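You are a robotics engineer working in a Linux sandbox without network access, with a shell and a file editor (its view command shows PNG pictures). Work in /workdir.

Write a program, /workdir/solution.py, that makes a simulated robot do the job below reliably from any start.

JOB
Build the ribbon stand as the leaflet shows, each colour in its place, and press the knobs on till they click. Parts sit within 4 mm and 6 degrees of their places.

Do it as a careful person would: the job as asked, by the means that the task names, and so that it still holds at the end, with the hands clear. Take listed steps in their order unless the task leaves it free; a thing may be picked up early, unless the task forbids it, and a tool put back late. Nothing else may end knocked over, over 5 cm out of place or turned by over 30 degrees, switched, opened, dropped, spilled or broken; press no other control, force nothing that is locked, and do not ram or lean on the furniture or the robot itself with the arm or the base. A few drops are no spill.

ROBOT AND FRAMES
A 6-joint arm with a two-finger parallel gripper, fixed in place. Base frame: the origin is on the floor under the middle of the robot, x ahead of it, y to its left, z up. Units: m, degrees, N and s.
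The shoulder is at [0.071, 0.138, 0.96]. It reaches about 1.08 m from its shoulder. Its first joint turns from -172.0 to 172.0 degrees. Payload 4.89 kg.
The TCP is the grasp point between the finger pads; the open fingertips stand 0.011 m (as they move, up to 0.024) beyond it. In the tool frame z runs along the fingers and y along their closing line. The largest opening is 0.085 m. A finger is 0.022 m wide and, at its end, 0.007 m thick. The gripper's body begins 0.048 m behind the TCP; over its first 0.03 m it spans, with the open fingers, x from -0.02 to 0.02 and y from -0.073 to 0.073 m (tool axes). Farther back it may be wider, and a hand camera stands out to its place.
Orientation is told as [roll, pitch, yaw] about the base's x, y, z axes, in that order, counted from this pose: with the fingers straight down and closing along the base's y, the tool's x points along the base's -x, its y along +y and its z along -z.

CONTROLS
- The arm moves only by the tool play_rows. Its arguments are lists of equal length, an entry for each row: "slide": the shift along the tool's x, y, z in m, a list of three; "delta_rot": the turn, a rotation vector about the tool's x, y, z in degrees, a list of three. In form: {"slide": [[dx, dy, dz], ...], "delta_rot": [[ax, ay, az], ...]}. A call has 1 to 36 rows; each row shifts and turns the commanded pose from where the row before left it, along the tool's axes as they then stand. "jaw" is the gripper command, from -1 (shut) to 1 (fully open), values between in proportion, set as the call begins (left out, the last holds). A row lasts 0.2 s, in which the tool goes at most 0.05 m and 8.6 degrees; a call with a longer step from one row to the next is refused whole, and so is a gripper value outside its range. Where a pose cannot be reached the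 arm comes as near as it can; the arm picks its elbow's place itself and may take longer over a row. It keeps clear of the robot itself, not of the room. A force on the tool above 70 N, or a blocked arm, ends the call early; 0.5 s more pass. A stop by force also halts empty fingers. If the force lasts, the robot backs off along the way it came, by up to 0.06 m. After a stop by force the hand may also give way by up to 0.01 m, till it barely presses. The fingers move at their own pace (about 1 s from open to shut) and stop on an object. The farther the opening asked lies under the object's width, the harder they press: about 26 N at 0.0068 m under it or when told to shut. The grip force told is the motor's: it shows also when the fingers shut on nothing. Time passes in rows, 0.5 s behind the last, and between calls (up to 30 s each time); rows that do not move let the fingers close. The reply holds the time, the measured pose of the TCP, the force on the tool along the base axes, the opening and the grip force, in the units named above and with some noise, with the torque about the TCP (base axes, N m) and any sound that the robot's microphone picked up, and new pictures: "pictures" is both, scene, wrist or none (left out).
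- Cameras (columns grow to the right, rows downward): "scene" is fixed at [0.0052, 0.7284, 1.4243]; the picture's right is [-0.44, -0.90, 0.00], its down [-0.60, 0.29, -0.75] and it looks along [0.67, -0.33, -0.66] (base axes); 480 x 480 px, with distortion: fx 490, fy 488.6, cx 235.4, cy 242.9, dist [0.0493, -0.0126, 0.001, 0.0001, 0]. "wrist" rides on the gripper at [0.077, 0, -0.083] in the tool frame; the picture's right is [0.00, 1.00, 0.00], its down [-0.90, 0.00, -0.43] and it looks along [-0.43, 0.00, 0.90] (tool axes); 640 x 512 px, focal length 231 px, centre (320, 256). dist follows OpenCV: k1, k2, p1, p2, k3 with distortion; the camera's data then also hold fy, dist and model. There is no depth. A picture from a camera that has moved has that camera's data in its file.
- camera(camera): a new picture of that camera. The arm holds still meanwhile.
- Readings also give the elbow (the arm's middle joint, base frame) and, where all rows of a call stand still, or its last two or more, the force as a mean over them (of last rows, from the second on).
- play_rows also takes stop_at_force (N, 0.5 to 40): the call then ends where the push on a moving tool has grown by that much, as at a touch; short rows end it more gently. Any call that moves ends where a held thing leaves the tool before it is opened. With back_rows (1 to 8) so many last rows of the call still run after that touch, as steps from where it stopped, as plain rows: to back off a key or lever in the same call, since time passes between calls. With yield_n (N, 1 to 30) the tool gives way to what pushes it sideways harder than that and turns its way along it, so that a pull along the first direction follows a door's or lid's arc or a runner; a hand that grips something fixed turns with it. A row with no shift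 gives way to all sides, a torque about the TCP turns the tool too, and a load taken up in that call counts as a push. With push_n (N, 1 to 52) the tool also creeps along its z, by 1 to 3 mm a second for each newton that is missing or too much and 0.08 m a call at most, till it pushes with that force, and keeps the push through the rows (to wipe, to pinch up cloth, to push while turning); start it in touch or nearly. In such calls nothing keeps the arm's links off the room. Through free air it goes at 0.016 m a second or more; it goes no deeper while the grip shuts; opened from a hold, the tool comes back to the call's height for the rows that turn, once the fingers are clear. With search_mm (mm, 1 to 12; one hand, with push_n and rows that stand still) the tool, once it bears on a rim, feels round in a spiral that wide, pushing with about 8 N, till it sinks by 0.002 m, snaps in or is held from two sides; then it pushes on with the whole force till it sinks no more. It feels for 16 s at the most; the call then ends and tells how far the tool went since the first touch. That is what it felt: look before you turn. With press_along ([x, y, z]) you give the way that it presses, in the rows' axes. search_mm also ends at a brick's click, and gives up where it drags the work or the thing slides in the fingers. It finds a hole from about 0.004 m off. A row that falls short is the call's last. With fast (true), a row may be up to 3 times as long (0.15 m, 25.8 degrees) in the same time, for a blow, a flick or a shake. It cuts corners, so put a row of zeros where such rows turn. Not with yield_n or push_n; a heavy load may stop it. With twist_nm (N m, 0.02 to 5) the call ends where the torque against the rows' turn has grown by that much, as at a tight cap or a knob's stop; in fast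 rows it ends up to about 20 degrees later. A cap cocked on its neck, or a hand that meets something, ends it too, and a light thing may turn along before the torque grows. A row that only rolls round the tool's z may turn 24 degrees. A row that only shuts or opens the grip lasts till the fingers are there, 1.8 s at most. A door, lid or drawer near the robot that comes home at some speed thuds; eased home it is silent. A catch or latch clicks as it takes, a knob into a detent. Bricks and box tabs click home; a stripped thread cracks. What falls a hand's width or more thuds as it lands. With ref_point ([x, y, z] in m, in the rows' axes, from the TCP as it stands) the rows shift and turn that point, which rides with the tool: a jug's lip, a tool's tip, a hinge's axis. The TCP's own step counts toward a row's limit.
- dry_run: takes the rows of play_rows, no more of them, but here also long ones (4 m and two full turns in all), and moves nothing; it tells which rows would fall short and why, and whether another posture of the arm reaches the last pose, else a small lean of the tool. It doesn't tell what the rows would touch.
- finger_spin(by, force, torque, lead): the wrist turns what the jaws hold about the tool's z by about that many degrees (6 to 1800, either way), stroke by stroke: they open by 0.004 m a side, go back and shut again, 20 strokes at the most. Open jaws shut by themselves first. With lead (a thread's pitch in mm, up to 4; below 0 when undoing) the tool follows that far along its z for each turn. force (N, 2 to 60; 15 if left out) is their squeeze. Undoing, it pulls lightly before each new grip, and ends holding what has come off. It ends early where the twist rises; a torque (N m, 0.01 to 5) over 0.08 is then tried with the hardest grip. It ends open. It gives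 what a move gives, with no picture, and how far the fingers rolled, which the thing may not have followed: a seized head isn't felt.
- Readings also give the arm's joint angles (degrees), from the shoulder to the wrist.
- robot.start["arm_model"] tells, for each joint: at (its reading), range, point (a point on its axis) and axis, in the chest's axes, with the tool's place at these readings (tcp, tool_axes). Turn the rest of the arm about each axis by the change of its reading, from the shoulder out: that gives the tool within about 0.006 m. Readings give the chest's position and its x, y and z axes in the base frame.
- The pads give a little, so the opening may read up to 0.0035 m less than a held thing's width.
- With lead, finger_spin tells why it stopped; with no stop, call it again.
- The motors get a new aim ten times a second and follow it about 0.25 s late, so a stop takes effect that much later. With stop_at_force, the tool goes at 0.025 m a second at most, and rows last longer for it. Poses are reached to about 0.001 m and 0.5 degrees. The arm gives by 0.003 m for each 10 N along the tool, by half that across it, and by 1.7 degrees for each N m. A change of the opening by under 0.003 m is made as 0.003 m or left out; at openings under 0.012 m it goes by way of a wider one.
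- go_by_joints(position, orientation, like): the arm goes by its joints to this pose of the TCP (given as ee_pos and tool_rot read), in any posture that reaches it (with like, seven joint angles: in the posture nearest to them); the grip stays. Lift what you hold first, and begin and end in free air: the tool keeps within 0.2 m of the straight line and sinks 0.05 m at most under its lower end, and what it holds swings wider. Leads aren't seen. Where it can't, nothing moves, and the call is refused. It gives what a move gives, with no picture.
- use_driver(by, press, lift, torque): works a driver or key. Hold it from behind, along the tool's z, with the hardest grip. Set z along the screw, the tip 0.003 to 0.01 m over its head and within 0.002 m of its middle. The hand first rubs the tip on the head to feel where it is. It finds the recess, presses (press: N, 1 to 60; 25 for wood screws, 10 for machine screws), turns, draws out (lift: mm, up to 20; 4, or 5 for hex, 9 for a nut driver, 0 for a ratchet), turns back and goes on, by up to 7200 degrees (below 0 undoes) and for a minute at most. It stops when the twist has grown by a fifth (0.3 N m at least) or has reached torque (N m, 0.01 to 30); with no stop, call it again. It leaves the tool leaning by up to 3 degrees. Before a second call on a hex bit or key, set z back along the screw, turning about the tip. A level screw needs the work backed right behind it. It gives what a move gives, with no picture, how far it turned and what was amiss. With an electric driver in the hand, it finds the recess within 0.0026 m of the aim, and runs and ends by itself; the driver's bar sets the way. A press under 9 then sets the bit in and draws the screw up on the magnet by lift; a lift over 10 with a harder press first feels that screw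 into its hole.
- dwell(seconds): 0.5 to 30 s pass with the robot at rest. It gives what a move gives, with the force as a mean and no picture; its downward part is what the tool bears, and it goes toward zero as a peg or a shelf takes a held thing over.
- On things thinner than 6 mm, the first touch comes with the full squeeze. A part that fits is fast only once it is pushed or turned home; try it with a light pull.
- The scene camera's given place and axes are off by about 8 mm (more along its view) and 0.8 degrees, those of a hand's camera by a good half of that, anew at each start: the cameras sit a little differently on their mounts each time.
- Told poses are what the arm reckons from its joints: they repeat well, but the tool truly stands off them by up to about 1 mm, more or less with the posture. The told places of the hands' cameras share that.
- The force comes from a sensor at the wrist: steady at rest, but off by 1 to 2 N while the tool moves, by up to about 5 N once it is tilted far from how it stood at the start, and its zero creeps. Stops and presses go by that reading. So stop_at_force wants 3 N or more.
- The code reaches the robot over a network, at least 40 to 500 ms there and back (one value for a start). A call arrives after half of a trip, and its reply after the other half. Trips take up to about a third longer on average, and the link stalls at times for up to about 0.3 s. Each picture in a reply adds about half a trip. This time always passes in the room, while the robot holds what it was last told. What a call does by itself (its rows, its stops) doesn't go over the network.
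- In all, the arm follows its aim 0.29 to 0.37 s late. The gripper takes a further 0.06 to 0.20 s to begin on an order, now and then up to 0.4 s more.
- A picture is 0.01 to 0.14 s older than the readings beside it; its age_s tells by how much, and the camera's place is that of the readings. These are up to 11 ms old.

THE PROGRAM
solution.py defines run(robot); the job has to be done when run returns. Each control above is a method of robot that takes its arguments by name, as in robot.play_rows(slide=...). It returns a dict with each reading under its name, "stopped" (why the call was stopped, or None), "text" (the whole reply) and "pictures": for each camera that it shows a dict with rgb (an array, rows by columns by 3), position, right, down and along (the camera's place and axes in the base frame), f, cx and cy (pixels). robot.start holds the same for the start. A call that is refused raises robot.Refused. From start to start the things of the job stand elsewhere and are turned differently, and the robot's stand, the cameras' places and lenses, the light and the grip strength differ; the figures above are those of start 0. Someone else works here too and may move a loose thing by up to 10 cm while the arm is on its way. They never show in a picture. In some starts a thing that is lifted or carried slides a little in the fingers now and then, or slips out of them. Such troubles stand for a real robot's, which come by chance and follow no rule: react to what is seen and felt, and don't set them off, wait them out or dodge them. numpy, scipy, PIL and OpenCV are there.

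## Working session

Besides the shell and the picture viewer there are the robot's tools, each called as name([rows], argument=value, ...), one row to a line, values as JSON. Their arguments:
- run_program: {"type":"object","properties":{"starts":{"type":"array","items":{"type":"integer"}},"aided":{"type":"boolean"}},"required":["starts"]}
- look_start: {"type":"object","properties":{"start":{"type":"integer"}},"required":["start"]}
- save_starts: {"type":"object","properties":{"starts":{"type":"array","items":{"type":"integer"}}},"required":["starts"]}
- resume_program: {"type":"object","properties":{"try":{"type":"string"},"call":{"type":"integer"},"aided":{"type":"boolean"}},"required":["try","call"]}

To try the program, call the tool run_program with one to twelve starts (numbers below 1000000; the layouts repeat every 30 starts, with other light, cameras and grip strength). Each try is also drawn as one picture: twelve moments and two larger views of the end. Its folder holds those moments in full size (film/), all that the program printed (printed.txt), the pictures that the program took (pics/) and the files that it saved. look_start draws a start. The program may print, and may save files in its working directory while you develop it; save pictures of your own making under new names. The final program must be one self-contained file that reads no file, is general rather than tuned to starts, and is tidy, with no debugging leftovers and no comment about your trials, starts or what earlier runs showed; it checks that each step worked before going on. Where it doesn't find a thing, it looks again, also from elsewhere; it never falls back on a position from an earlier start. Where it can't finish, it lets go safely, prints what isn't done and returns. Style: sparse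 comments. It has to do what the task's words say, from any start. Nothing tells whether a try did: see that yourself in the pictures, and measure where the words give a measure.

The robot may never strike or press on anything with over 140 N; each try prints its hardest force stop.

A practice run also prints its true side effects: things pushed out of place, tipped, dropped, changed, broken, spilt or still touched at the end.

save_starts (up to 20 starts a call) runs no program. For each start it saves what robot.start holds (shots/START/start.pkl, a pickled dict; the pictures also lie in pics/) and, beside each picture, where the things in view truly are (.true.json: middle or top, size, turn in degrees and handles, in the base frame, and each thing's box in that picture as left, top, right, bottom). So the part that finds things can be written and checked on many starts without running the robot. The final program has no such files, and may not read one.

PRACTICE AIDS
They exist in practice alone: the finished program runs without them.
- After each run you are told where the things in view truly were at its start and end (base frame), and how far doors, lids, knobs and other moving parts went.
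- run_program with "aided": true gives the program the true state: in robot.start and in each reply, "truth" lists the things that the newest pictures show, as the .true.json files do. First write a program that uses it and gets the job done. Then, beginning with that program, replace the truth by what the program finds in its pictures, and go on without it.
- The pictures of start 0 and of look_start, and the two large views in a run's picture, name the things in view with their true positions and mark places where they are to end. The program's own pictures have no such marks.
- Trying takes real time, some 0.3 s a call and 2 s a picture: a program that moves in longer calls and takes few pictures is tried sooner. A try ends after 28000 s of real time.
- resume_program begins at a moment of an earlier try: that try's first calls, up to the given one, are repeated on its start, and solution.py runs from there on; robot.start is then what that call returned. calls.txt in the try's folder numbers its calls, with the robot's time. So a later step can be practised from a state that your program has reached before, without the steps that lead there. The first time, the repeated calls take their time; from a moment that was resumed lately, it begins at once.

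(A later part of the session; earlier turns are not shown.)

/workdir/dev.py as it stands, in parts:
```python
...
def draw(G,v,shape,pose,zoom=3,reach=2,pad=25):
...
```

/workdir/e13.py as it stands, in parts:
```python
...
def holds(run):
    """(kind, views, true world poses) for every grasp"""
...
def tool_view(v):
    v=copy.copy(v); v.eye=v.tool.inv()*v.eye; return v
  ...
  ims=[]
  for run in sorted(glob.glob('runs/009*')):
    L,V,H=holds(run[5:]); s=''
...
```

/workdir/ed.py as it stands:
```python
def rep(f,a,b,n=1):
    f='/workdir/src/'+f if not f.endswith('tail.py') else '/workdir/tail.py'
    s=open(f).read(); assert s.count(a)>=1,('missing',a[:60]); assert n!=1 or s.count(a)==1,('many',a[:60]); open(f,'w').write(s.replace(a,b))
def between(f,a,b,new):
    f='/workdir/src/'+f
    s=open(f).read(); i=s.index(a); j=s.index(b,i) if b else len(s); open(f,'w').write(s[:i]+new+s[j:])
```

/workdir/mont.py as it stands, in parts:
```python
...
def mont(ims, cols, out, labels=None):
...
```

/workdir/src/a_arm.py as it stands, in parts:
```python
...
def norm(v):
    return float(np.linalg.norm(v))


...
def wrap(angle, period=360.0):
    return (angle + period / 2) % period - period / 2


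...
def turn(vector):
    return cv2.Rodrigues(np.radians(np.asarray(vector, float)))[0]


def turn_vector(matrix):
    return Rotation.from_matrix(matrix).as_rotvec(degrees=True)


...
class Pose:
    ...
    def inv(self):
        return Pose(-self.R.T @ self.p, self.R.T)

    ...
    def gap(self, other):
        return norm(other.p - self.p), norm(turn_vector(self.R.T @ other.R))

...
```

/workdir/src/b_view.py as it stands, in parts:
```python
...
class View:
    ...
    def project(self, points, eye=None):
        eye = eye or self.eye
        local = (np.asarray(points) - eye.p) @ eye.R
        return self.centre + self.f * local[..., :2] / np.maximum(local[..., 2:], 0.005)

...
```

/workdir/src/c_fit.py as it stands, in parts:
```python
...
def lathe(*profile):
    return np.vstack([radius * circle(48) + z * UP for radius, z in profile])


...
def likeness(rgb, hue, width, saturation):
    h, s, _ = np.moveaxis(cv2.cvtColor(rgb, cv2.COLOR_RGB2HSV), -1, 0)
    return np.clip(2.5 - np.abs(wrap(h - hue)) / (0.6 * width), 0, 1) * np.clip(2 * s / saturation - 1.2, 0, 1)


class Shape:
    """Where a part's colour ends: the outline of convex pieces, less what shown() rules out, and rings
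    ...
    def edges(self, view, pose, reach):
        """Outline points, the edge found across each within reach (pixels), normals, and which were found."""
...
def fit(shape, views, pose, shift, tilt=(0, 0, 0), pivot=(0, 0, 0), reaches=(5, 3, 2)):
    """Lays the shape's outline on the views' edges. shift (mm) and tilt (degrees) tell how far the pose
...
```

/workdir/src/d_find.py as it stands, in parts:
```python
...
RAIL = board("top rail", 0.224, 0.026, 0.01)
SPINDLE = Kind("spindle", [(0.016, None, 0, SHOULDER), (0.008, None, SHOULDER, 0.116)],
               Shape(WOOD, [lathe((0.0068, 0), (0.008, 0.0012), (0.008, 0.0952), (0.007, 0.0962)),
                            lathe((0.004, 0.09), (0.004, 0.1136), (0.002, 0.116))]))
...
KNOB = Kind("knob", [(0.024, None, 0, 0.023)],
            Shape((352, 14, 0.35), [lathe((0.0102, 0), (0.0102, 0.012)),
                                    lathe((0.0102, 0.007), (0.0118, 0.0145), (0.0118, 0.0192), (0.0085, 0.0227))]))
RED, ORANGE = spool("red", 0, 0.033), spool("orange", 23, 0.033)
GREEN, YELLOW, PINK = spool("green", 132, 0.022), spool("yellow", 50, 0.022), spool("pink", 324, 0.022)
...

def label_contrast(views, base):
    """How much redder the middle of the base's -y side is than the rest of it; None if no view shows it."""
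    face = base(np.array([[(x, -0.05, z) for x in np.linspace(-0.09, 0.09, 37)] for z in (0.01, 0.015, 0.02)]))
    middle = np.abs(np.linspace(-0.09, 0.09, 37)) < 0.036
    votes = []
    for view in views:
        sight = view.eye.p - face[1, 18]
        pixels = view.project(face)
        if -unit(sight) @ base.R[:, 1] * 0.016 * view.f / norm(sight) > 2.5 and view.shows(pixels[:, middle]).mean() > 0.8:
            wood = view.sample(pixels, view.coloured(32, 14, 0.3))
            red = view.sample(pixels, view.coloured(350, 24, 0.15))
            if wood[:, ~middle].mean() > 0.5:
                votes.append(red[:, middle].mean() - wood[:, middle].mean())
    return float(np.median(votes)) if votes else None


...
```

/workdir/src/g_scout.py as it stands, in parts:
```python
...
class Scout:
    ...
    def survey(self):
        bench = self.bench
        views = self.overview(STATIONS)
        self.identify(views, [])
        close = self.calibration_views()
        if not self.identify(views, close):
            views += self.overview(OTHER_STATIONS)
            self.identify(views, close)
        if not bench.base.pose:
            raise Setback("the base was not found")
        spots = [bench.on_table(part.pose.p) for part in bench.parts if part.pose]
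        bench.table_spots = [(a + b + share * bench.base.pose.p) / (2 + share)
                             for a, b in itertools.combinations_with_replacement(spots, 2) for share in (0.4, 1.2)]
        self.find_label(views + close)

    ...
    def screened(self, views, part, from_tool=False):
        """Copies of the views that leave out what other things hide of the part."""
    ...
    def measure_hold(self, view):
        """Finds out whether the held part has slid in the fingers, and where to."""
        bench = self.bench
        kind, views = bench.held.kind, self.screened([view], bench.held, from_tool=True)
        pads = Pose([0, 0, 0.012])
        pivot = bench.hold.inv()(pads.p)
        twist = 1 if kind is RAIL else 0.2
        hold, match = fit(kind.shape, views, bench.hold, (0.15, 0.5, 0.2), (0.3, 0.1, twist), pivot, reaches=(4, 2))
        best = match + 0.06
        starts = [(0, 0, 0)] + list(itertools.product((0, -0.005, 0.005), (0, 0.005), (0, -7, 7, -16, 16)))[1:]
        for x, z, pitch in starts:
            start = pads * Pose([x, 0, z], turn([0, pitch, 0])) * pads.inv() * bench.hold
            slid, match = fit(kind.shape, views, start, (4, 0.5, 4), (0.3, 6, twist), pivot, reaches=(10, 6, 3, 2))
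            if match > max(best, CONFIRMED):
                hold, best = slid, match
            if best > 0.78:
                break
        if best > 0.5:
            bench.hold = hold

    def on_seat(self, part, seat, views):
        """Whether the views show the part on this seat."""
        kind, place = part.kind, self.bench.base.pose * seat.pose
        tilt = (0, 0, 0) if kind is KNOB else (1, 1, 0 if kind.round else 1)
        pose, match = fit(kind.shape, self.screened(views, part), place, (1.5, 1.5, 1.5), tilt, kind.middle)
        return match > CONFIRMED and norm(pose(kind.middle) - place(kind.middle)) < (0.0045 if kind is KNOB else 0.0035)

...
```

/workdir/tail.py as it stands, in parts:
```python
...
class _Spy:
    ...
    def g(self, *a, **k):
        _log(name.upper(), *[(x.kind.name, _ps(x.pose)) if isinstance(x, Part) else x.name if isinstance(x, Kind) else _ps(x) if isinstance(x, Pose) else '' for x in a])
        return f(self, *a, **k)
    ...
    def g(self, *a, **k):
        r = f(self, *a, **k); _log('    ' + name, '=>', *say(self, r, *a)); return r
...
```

View /workdir/v/a.png

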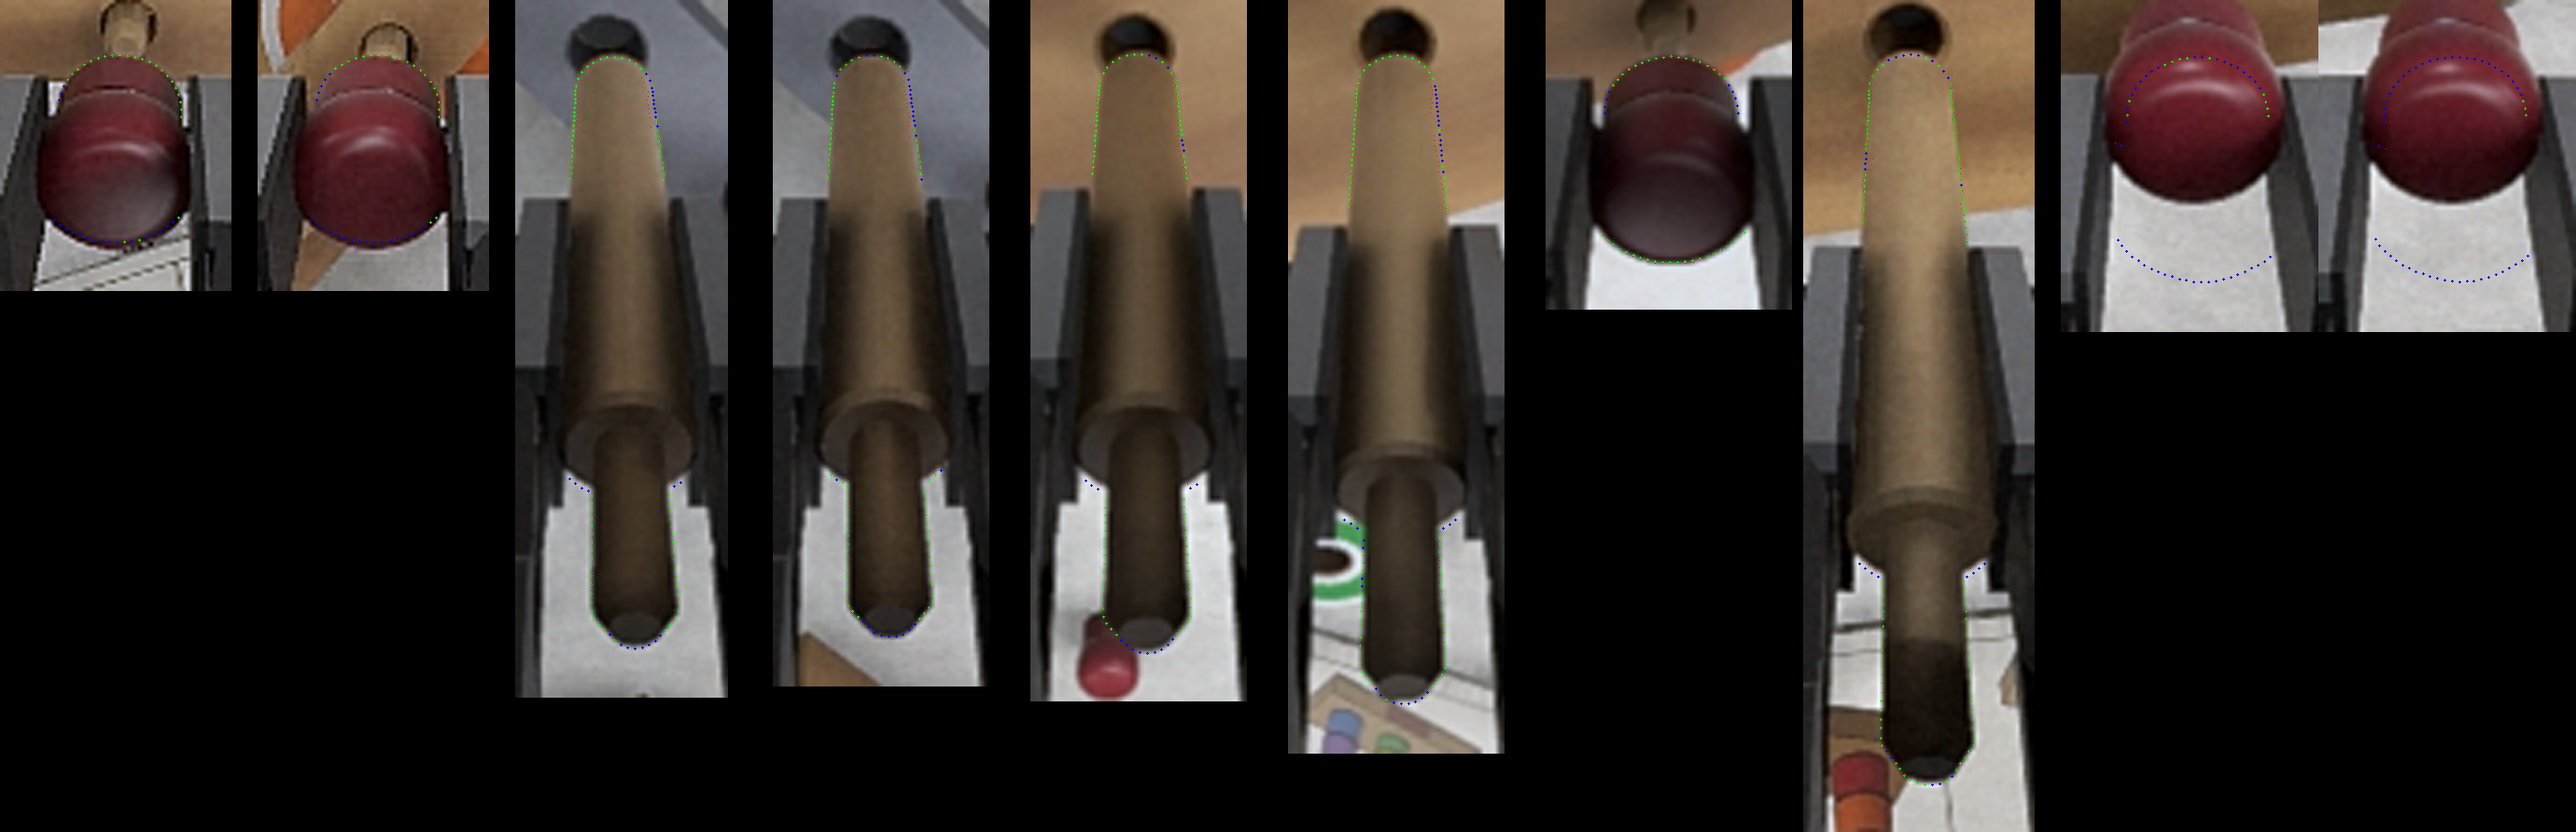

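```bash
cd /workdir && python3 - <<'E'
from ed import *
between('c_fit.py','def likeness','class Shape','''def likeness(rgb, hue, width, saturation):
    """How well colours suit a part; faces in shadow that mirror the room look dark grey."""
    h, s, v = np.moveaxis(cv2.cvtColor(rgb, cv2.COLOR_RGB2HSV), -1, 0)
    coloured = np.clip(2.5 - np.abs(wrap(h - hue)) / (0.6 * width), 0, 1) * np.clip(2 * s / saturation - 1.2, 0, 1)
    return np.maximum(coloured, 0.6 * np.clip(3 - 5 * v, 0, 1) * (s * v < 0.09))


''')
E
cat > e14.py <<'E'
from e13 import *
D=[]
for run in sorted(glob.glob('runs/009*')):
    L,V,H=holds(run[5:])
    for kind,c,hold,m,ks in H:
        vs=[V[k] for k in (c-2,c-1) if k in V]
        if kind in (KNOB,SPINDLE,RAIL,GREEN,ORANGE): D.append((run[9:],kind.name,c,(hold.p,hold.R),[(k,) for k in ks]))
        if kind is KNOB: D[-1]+=(vs,V[c-1].tool*hold)
K=[d[-2:] for d in D if d[1]=='knob']
def shape(x): return Shape(KNOB.colour,[lathe((x[0],0),(x[0],0.012)),lathe((0.0095,x[1]),(x[2],x[3]),(x[2],x[4]),(x[5],x[6]),(x[7],0.023)) ])
def cost(x):
    sh=shape(x); e=[]
    for vs,p in K:
        p,m=fit(sh,vs,p,(2,2,.1),reaches=(2,))
        for v in vs:
            pts,pix,nor,f=sh.edges(v,p,2); e+=list(np.where(f,np.minimum(abs(((v.project(p(pts))-pix)*nor).sum(1)),1),1))
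    return np.mean(e)
x=np.array([.0102,.007,.0118,.0145,.0185,.0108,.0212,.008]); b=cost(x); print(b)
for st in (.0006,.0003,.00015):
  for it in range(2):
    for i in range(8):
        for s in (1,-1):
            y=x.copy(); y[i]+=s*st*(3 if i in(1,3) else 1); c=cost(y)
            if c<b: b,x=c,y; break
  print(b,x)
E
time python3 e14.py
```

```text
0.30557867778400755
0.2953361223320856 [0.0102 0.0088 0.0118 0.0163 0.0185 0.0108 0.0212 0.0068]
0.2826173201048729 [0.0099 0.007  0.0118 0.0163 0.0191 0.0108 0.0212 0.0071]
0.275861746892387 [0.0101 0.007  0.0118 0.0163 0.0191 0.0108 0.0212 0.007 ]
real	0m23.242s
user	0m22.586s
sys	0m3.092s
```

```bash
cd /workdir && python3 - <<'E'
from ed import *
rep('d_find.py','''[lathe((0.0102, 0), (0.0102, 0.012)),
                                    lathe((0.0102, 0.007), (0.0118, 0.0145), (0.0118, 0.0192), (0.0085, 0.0227))]))''','''[lathe((0.0101, 0), (0.0101, 0.012)),
                                    lathe((0.0095, 0.007), (0.0118, 0.016), (0.0118, 0.019), (0.0108, 0.0212), (0.007, 0.023))]))''')
rep('d_find.py','''def label_contrast''','''def find_hold(kind, views, hold):
    """Where a part is in the hand: where it was, unless it shows clearly that it has slid between the pads."""
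    pads = Pose([0, 0, 0.012])
    pivot = kind.middle if kind is KNOB else hold.inv()(pads.p)
    twist = 1 if kind is RAIL else 0.2
    still, match = fit(kind.shape, views, hold, (0.15, 0.5, 0.15), (0.3, 0.05, twist), pivot, reaches=(4, 2))
    if match > 0.62:
        return still
    choices = [(max(match + 0.15, 0.5), still)]
    pitches, play = ((0,), 0.2) if kind is KNOB else ((0, -5, 5, -11, 11), 0.5 if kind is SPINDLE else 3)
    for x, z, pitch in itertools.product((0, -0.006, 0.006, -0.012, 0.012), (-0.002, 0.007), pitches):
        slid = pads * Pose([x, 0, z], turn([0, pitch, 0])) * pads.inv() * hold
        slid, match = fit(kind.shape, views, slid, (4, 0.5, 4), (0.3, play, twist), pivot, reaches=(10, 6, 3, 2))
        choices.append((match - 0.005 * hold.gap(slid)[1] - 3 * norm(slid(pivot) - hold(pivot)), slid))
    return max(choices, key=lambda choice: choice[0])[1]


def label_contrast''')
between('g_scout.py','        """Finds out whether the held','    def on_seat','''        bench = self.bench
        bench.hold = find_hold(bench.held.kind, self.screened([view], bench.held, from_tool=True), bench.hold)

''')
E
cat > e15.py <<'E'
from e13 import *
import collections,time
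rng=np.random.default_rng(int(sys.argv[1])); E=collections.defaultdict(list); ims=[]
for run in sorted(glob.glob('runs/009*'))[int(sys.argv[1])::2]:
    L,V,H=holds(run[5:]); s=''
    for kind,c,hold,m,ks in H:
        if kind not in (KNOB,SPINDLE,RAIL,GREEN,ORANGE): continue
        s+=f' {kind.name[:2]}{m:.2f}:'
        for k in ks[:2]:
            v=[tool_view(V[k])]
            h,m=fit(kind.shape,v,hold,(0.15,0.5,0.15),(0.3,0.05,.2),hold.inv()([0,0,.012]),reaches=(4,2)); s+=f'{m*100:.0f},'
            if m<.62: ims.append(draw(G,v[0],kind.shape,h,3,2,14)); g=find_hold(kind,v,hold); s+=f'[{(g.p-hold.p)[::2]*1e3}]'
            if m<.3: continue
            pads=Pose([0,0,.012]); a=rng.uniform(0,6.28); d=rng.uniform(.002,.012)
            prior=pads*Pose([d*np.cos(a),0,-abs(d*np.sin(a))],turn([0,rng.normal()*(2 if kind is KNOB else 4),0]))*pads.inv()*h
            t=time.time(); g=find_hold(kind,v,prior); E[kind.name].append([*((g.p-h.p)@h.R*1e3)[::2],turn_vector(g.R@h.R.T)[1],time.time()-t])
    print(run[9:],s)
for k,e in E.items():
    e=np.array(e); print(k,len(e),'mean',e.mean(0).round(1),'sd',e.std(0).round(1),'max',abs(e).max(0).round(1))
    if k=='spindle': print(e[:,0].round(1))
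if ims: mont(ims,10,f'v/a{sys.argv[1]}.png')
E
export OMP_NUM_THREADS=1 OPENBLAS_NUM_THREADS=1; python3 e15.py 0 > /tmp/o0 & python3 e15.py 1; wait; cat /tmp/o0
```

```text
start15  sp0.80:70,69, sp0.82:78,75, sp0.82:83,83, gr0.97:96,96, or0.90:88,69, to0.94:94,93, kn0.90:79,91, kn0.89:95,95, kn0.89:94,95,
start21  sp0.75:73,77, sp0.74:61,[[ 0.6597 -1.1396]]65, sp0.67:62,[[ 1.236  -0.5228]]57,[[ 1.2102 -0.3835]] gr0.97:97,97, or0.83:79,86, to0.88:88,88, kn0.83:94,92, kn0.86:95,95, kn0.91:94,10,[[7.5317 6.226 ]]
start9  sp0.74:75,73, sp0.74:76,74, sp0.71:72,72, gr0.97:97,96, or0.85:86,87, to0.88:88,88, kn0.90:95,87, kn0.88:73,81, kn0.61:94,90,
spindle 18 mean [-1.1  1.  -0.4  0.6] sd [0.7 1.7 1.2 0. ] max [2.  3.6 2.1 0.8]
[-0.3 -0.3  0.1  0.1 -1.5 -0.7 -1.6 -1.5 -0.3 -1.1 -1.8 -1.4 -1.4 -2.  -1.5 -2.  -1.8 -0.6]
green spool 6 mean [ 0.1 -0.1 -0.3  0.4] sd [0.6 0.3 1.8 0. ] max [1.  0.5 2.9 0.5]
orange spool 6 mean [-0.7  0.3  0.7  0.4] sd [0.2 0.1 0.1 0. ] max [1.  0.4 0.9 0.5]
top rail 6 mean [ 0.3  0.2 -0.   0.5] sd [3.2 0.9 0.4 0. ] max [7.  2.  0.8 0.5]
knob 17 mean [-0.3  0.6 -0.9  0.1] sd [0.5 0.8 1.7 0. ] max [1.1 2.  4.5 0.1]
```

```bash
cd /workdir && export OMP_NUM_THREADS=1 OPENBLAS_NUM_THREADS=1; python3 e15.py 0 2>&1 | tail -12
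```

```text
start0  sp0.82:90,86, sp0.86:90,80, sp0.87:90,88, gr0.97:97,96, or0.87:87,87, to0.88:88,93, kn0.93:72,64, kn0.90:94,91, kn0.87:84,69,
start20  sp0.84:80,78, sp0.81:67,67, sp0.80:70,70, gr0.97:97,97, or0.89:84,86, to0.94:94,90, kn0.87:95,86, kn0.92:94,82, kn0.87:94,93,
start3  sp0.83:75,82, sp0.82:60,[[ 1.1982 -1.615 ]]61,[[ 0.6349 -0.877 ]] sp0.81:73,77, gr0.97:97,97, or0.83:86,87, to0.94:94,90, kn0.84:78,72, kn0.90:95,6,[[-0.8257  4.5042]] kn0.87:95,95,
spindle 18 mean [-1.4  0.8  0.2  0.6] sd [2.6 2.3 1.8 0.2] max [10.6  4.3  4.7  0.8]
[ -1.5  -0.    1.8  -0.3  -0.2  -0.6   0.7  -1.9   0.3  -1.7  -1.7  -1.9  -2.4  -0.6  -4.1 -10.6  -1.   -0.2]
green spool 6 mean [-0.2  0.   0.5  0.4] sd [0.6 0.4 1.6 0.1] max [0.9 0.8 2.6 0.5]
orange spool 6 mean [-0.8  0.5  0.7  0.5] sd [0.1 0.1 0.2 0. ] max [0.9 0.6 0.9 0.5]
top rail 6 mean [ 0.  -0.4  0.2  0.5] sd [0.1 1.  0.5 0. ] max [0.2 1.9 0.9 0.5]
knob 17 mean [-0.4  0.4  0.7  0.1] sd [0.7 0.8 1.6 0. ] max [1.6 1.9 3.9 0.1]
```

View /workdir/v/a0.png

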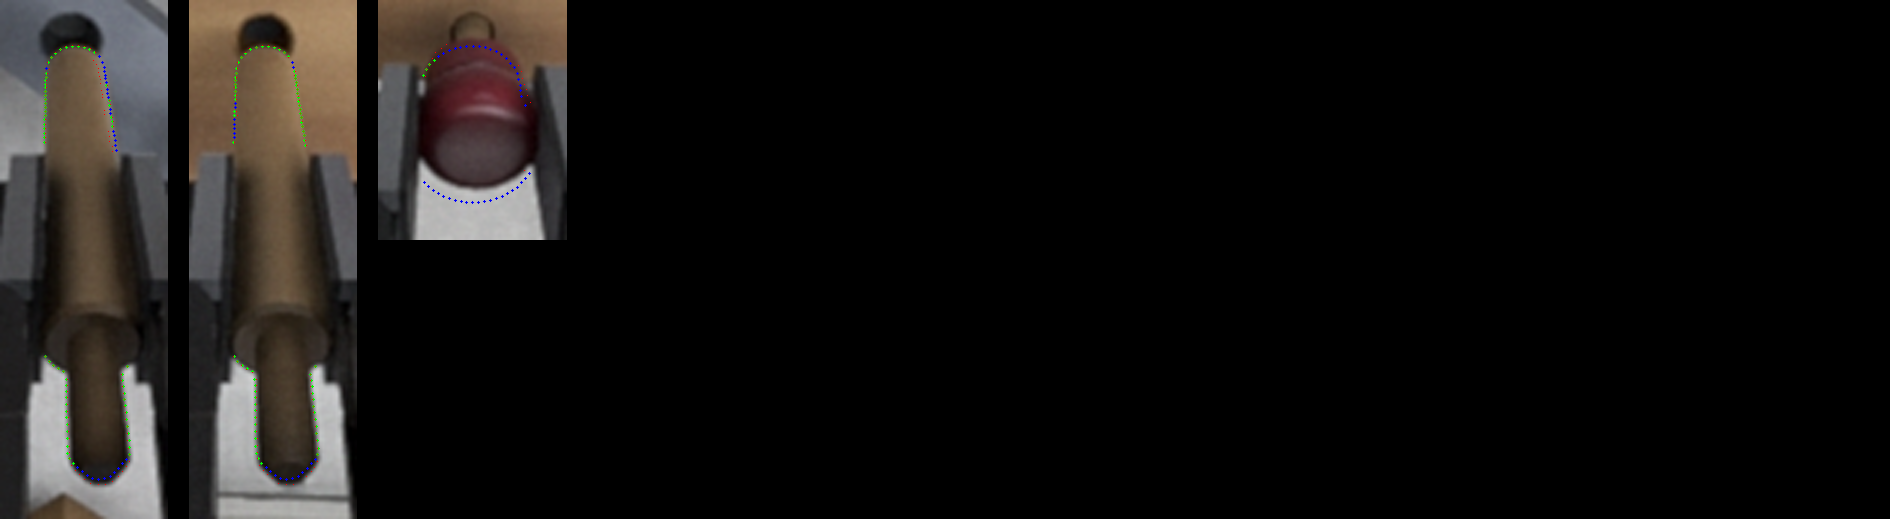

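```bash
cd /workdir && wc -l src/*.py && cat src/a_arm.py src/b_view.py src/c_fit.py
```

```text
  112 src/a_arm.py
  102 src/b_view.py
  121 src/c_fit.py
  299 src/d_find.py
  134 src/e_move.py
  110 src/f_bench.py
  219 src/g_scout.py
  313 src/h_build.py
 1410 total
"""Builds the ribbon stand: spindles, spools, top rail and knobs, guided by the wrist camera."""
import copy
import functools
import itertools

import cv2
import numpy as np
from scipy.ndimage import binary_dilation, gaussian_filter1d, label
from scipy.optimize import least_squares
from scipy.spatial.transform import Rotation

UP = np.array([0.0, 0.0, 1.0])
TOOL_DOWN = np.diag([-1.0, 1.0, -1.0])


def norm(v):
    return float(np.linalg.norm(v))


def unit(v):
    return v / np.maximum(np.linalg.norm(v, axis=-1, keepdims=True), 1e-12)


def wrap(angle, period=360.0):
    return (angle + period / 2) % period - period / 2


def heading(v):
    return float(np.degrees(np.arctan2(v[1], v[0])))


def level(angle):
    return np.array([np.cos(np.radians(angle)), np.sin(np.radians(angle)), 0.0])


def turn(vector):
    return cv2.Rodrigues(np.radians(np.asarray(vector, float)))[0]


def turn_vector(matrix):
    return Rotation.from_matrix(matrix).as_rotvec(degrees=True)


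def hand_axes(yaw, lean=0.0):
    """Fingers down and leaning towards yaw; the camera rides on the opposite side."""
    return turn([0, 0, yaw]) @ turn([0, -lean, 0]) @ TOOL_DOWN


def leaning(axis):
    """Axes with z along the axis and y level."""
    return turn([0, 0, heading(axis)]) @ turn([0, np.degrees(np.arccos(np.clip(axis[2], -1, 1))), 0])


class Pose:
    def __init__(self, p=(0, 0, 0), R=None):
        self.p = np.array(p, float)
        self.R = np.eye(3) if R is None else np.array(R, float)

    def __mul__(self, other):
        return Pose(self.R @ other.p + self.p, self.R @ other.R)

    def __call__(self, points):
        return np.asarray(points, float) @ self.R.T + self.p

    def inv(self):
        return Pose(-self.R.T @ self.p, self.R.T)

    def shifted(self, by):
        return Pose(self.p + by, self.R)

    def at_height(self, z):
        return Pose([self.p[0], self.p[1], z], self.R)

    def gap(self, other):
        return norm(other.p - self.p), norm(turn_vector(self.R.T @ other.R))

    def towards(self, other, share):
        return Pose(self.p + share * (other.p - self.p), self.R @ turn(share * turn_vector(self.R.T @ other.R)))


class Kinematics:
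    """Elbow-up solution of the arm, with link lengths taken from its model."""

    def __init__(self, start):
        model = start["arm_model"]
        point, axis = np.array(model["point"]), np.array(model["axis"])
        side = axis[1]
        self.foot = np.array(start["chest position"]) + point[0]
        self.upper = norm(np.cross(point[3] - point[1], side))
        self.fore = norm(np.cross(point[4] - point[3], side))
        self.offset = float((point[5] - point[0]) @ side)
        self.wrist = abs(float((point[6] - point[5]) @ axis[5]))
        self.hand = abs(float((np.array(model["tcp"]) - point[5]) @ axis[6]))
        self.roll_range = model["range"][6]

    def solve(self, tool):
        """Returns spare reach, the last joint's angle and the centres of elbow and wrist joints."""
        x, y, z = tool.R.T
        w3 = tool.p - self.hand * z
        out = w3 - self.foot
        pan = heading(out) - np.degrees(np.arcsin(min(1.0, self.offset / norm(out[:2]))))
        ahead, side = level(pan), level(pan + 90)
        link = unit(np.cross(z, side))
        w2 = w3 - self.wrist * link
        w1 = w2 - self.offset * side
        span = w1 - self.foot
        length = norm(span)
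        cosine = (self.upper ** 2 + length ** 2 - self.fore ** 2) / (2 * self.upper * length)
        rise = np.arctan2(span[2], span @ ahead) + np.arccos(np.clip(cosine, -1, 1))
        elbow = self.foot + self.upper * (np.cos(rise) * ahead + np.sin(rise) * UP)
        roll = float(np.degrees(np.arctan2(link @ y, -link @ x)))
        return self.upper + self.fore - length, roll, (elbow, w1, w2, w3)


class Mount:
    """Where the wrist camera truly sits, compared with where it is told to be."""

    def __init__(self, picture, tool):
        self.on_tool = tool.inv() * self.told(picture)
        self.offset = np.zeros(3)
        self.error = Pose()

    @staticmethod
    def told(picture):
        axes = np.column_stack([picture["right"], picture["down"], picture["along"]])
        return Pose(picture["position"], Rotation.from_matrix(axes).as_matrix())

    def match_readings(self, views):
        terms = np.vstack([np.hstack([view.reading.R, np.eye(3)]) for view in views] + [0.3 * np.eye(6)[3:]])
        gaps = np.concatenate([view.told.p - view.reading.p for view in views] + [np.zeros(3)])
        solution = np.linalg.lstsq(terms, gaps, rcond=None)[0]
        axes = Rotation.from_matrix([view.reading.R.T @ view.told.R for view in views]).mean().as_matrix()
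        self.on_tool, self.offset = Pose(solution[:3], axes), solution[3:]


class View:
    """A wrist picture, balanced so that the table is white, with its camera's pose."""

    def __init__(self, picture, reading, opening, mount):
        self.told, self.reading, self.opening = Mount.told(picture), reading, opening
        self.f, self.screen = picture["f"], None
        self.centre = np.array([picture["cx"], picture["cy"]]) - 0.5
        raw = np.asarray(picture["rgb"], np.float32)
        few = raw[::4, ::4].reshape(-1, 3)
        high, low = few.max(1), few.min(1)
        pale = (high - low < 0.25 * high) & (high > 0.6 * np.percentile(high, 95))
        unclipped = pale & (high < 250)
        white = np.median(few[unclipped], axis=0) if unclipped.sum() > 50 else np.full(3, 200.0)
        white *= (np.percentile(few[pale, 1], 70) if pale.any() else 200.0) / white[1]
        self.rgb = raw / white.astype(np.float32)
        self.hsv = cv2.cvtColor(cv2.GaussianBlur(self.rgb, (0, 0), 0.6), cv2.COLOR_RGB2HSV)
        self.remount(mount)

    def remount(self, mount):
        camera = self.told.shifted(-mount.offset)
        self.tool, self.eye = camera * mount.on_tool.inv(), camera * mount.error
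        self.free = np.ones(self.rgb.shape[:2], np.float32)
        for piece in hand_pieces(self.opening):
            self.paint(self.free, self.tool(piece), 0)

    def project(self, points, eye=None):
        eye = eye or self.eye
        local = (np.asarray(points) - eye.p) @ eye.R
        return self.centre + self.f * local[..., :2] / np.maximum(local[..., 2:], 0.005)

    def rays(self, pixels):
        flat = (np.asarray(pixels, float) - self.centre) / self.f
        return unit(np.concatenate([flat, np.ones_like(flat[..., :1])], -1) @ self.eye.R.T)

    def sample(self, pixels, image=None):
        image = self.rgb if image is None else image
        if not pixels.size:
            return np.zeros(pixels.shape[:-1] + image.shape[2:])
        pixels = np.clip(pixels, -9, 2000).astype(np.float32)
        values = cv2.remap(image, pixels.reshape(len(pixels), -1, 2), None, cv2.INTER_LINEAR)
        return values.reshape(pixels.shape[:-1] + image.shape[2:])

    def shows(self, pixels, margin=5):
        """Which pixels are in the picture and not behind the hand."""
        size = np.array(self.free.shape[::-1])
        return ((pixels > margin) & (pixels < size - 1 - margin)).all(-1) & (self.sample(pixels, self.free) > 0.5)

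    def paint(self, image, points, value):
        hull = cv2.convexHull(np.clip(self.project(points), -2e4, 2e4).astype(np.float32))
        cv2.fillConvexPoly(image, np.round(hull).astype(np.int32), value)

    def coloured(self, hue, width, saturation):
        h, s, v = cv2.split(self.hsv)
        return ((np.abs(wrap(h - hue)) < width) & (s > saturation) & (s * v > 0.08)).astype(np.float32)


def grid(centre, reach, step):
    span = np.arange(-round(reach / step), round(reach / step) + 1) * step
    return np.dstack([*np.meshgrid(span, span), np.zeros((len(span),) * 2)]) + centre


PALM = -0.048


def fingertip(opening):
    """How far the fingertips stand beyond the TCP."""
    return 0.0243 - 0.0572 + np.sqrt(0.0572 ** 2 - (opening / 2 - 0.0058) ** 2)


def hand_pieces(opening):
    """Corners of the convex pieces of the hand: fingers, knuckles, inner links, outer links and palm."""
    y, z = opening / 2, fingertip(opening)
    profiles = [(0.011, [(y, z), (y + 0.007, z), (y + 0.015, z - 0.038), (y, z - 0.038)]),
                (0.014, [(y + 0.002, z - 0.038), (y + 0.015, z - 0.038), (y + 0.031, z - 0.047), (y + 0.031, z - 0.056)]),
                (0.020, [(y + 0.002, z - 0.041), (y + 0.013, z - 0.046), (0.022, -0.075), (0.010, -0.068)]),
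                (0.014, [(y + 0.019, z - 0.05), (y + 0.031, z - 0.05), (0.061 + y / 4, -0.075), (0.03, -0.075)])]
    pieces = [np.array([(x, side * a, b) for x in (-half, half) for a, b in profile])
              for half, profile in profiles for side in (-1, 1)]
    return pieces + [np.vstack([block(0.06, 0.026, -0.07, -0.058), lathe((0.038, -0.075))])]


def circle(count):
    angle = np.arange(count) * 2 * np.pi / count
    return np.stack([np.cos(angle), np.sin(angle), np.zeros(count)], 1)


def lathe(*profile):
    return np.vstack([radius * circle(48) + z * UP for radius, z in profile])


def block(length, width, low, high):
    return np.array(list(itertools.product((-length / 2, length / 2), (-width / 2, width / 2), (low, high))))


def likeness(rgb, hue, width, saturation):
    """How well colours suit a part; faces in shadow that mirror the room look dark grey."""
    h, s, v = np.moveaxis(cv2.cvtColor(rgb, cv2.COLOR_RGB2HSV), -1, 0)
    coloured = np.clip(2.5 - np.abs(wrap(h - hue)) / (0.6 * width), 0, 1) * np.clip(2 * s / saturation - 1.2, 0, 1)
    return np.maximum(coloured, 0.6 * np.clip(3 - 5 * v, 0, 1) * (s * v < 0.09))


class Shape:
    """Where a part's colour ends: the outline of convex pieces, less what shown() rules out, and rings
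    on its top or bottom face, as (centre, radius, 1 if the colour lies inside or else -1)."""

    def __init__(self, colour, pieces=(), rings=(), shown=None):
        self.colour, self.pieces, self.rings, self.shown = colour, pieces, rings, shown

    def faces(self):
        return Shape(self.colour, rings=self.rings)

    def outline(self, view, pose):
        """Points in the part's frame, and the outward normals of their pictures."""
        points, normals, eye = [np.zeros((0, 3))], [np.zeros((0, 2))], pose.inv()(view.eye.p)
        flat = [view.project(pose(piece)).astype(np.float32) for piece in self.pieces]
        hulls = [cv2.convexHull(pixels, returnPoints=False)[:, 0] for pixels in flat]
        for k, (piece, hull) in enumerate(zip(self.pieces, hulls)):
            after = np.roll(hull, -1)
            sides = flat[k][after] - flat[k][hull]
            lengths = np.linalg.norm(sides, axis=1).clip(1e-3, 800)
            ends = np.cumsum(lengths)
            count = int(np.clip(ends[-1] / 2, 24, 60 if self.rings and len(piece) > 8 else 160))
            along = (np.arange(count) + 0.5) * ends[-1] / count
            side = np.searchsorted(ends, along)
            back = ((ends[side] - along) / lengths[side])[:, None]
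            spots = piece[after[side]] * (1 - back) + piece[hull[side]] * back
            out = unit(sides[side] @ np.array([[0.0, -1.0], [1.0, 0.0]]))
            keep = np.ones(count, bool) if self.shown is None else self.shown(spots, eye)
            for other in set(range(len(hulls))) - {k}:
                keep &= [cv2.pointPolygonTest(flat[other][hulls[other]], tuple(pixel), True) < -0.5
                         for pixel in view.project(pose(spots))]
            points.append(spots[keep])
            normals.append(out[keep])
        for centre, radius, sense in self.rings:
            if unit(eye - centre)[2] * (1 if centre[2] else -1) > 0.3:
                spokes = circle(int(np.clip(2000 * radius, 16, 48)))
                spots = centre + radius * spokes
                across = np.cross(spots - eye, np.cross(UP, spokes))
                across *= sense * np.sign((across * spokes).sum(1, keepdims=True))
                points.append(spots)
                normals.append(unit((across @ pose.R.T @ view.eye.R)[:, :2]))
        return np.vstack(points), np.vstack(normals)

    def edges(self, view, pose, reach):
        """Outline points, the edge found across each within reach (pixels), normals, and which were found."""
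        points, normals = self.outline(view, pose)
        pixels = view.project(pose(points))
        shown = view.shows(pixels + 2 * normals, reach + 3)
        if view.screen:
            shown &= ~view.screen.hides(view.eye.p, pose(points))
        points, pixels, normals = points[shown], pixels[shown], normals[shown]
        if not len(points):
            return points, pixels, normals, np.zeros(0, bool)
        steps = np.arange(-reach - 2.5, reach + 2.51, 0.25)
        colours = view.sample(pixels[:, None] + steps[:, None] * normals[:, None])
        change = 4 * np.linalg.norm(gaussian_filter1d(colours, 2.5, axis=1, order=1, mode="nearest"), axis=2)
        own = likeness(gaussian_filter1d(colours, 2, axis=1, mode="nearest"), *self.colour)
        crest = change[:, 10:-10] * (change[:, 10:-10] >= np.maximum(change[:, 9:-11], change[:, 11:-9]))
        score = np.sqrt(crest) * (crest > 0.025) * np.maximum(own[:, 2:-18], own[:, 6:-14]) * (1 - 0.6 * own[:, 15:-5])
        row, at = np.arange(len(points)), score.argmax(1) + 10
        before, peak, behind = change[row, at - 1], change[row, at], change[row, at + 1]
        found = score.max(1) > 0.05
        offset = steps[at] + found * 0.125 * (before - behind) / np.minimum(before - 2 * peak + behind, -1e-6)
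        return points, pixels + offset[:, None] * normals, normals, found


REFUTED, CONFIRMED = 0.35, 0.58


def fit(shape, views, pose, shift, tilt=(0, 0, 0), pivot=(0, 0, 0), reaches=(5, 3, 2)):
    """Lays the shape's outline on the views' edges. shift (mm) and tilt (degrees) tell how far the pose
    may be off along and about each axis. Returns the pose and the share of the outline that matches,
    taken in its worst direction; a half where nothing of it is in sight."""
    spread = np.array([*np.multiply(shift, 1e-3), *tilt, 0.25])
    anchor = pose(pivot)

    def posed(x):
        R = turn(x[3:6] * spread[3:6]) @ pose.R
        return Pose(anchor + x[:3] * spread[:3] - R @ pivot, R)

    def misses(x):
        now = posed(x)
        return x[6] * spread[6] + np.concatenate([((view.project(now(points)) - pixels) * normals).sum(1)[found]
                                                  for view, points, pixels, normals, found in seen])

    if not views:
        return pose, 0.5
    x = np.zeros(7)
    for reach in reaches:
        seen = [(view, *shape.edges(view, posed(x), reach)) for view in views]
        for scale in (reach / 2, reach / 3, reach / 4):
            miss = misses(x)
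            slope = np.stack([(misses(x + 0.01 * e) - miss) * 100 if s else 0 * miss
                              for e, s in zip(np.eye(7), spread)], 1)
            weighted = slope.T / (1 + (miss / scale) ** 2) ** 2 / max(1, scale ** 2)
            x -= np.linalg.solve(weighted @ slope + np.eye(7), weighted @ miss + x)
    expected = np.vstack([normals for *_, normals, _ in seen])
    matched = np.vstack([normals[found] for *_, normals, found in seen]) / np.sqrt(1 + misses(x) ** 4)[:, None]
    shares = np.linalg.eigvals(np.linalg.solve(expected.T @ expected + 2 * np.eye(2), matched.T @ matched + np.eye(2)))
    return posed(x), float(shares.real.min())
```

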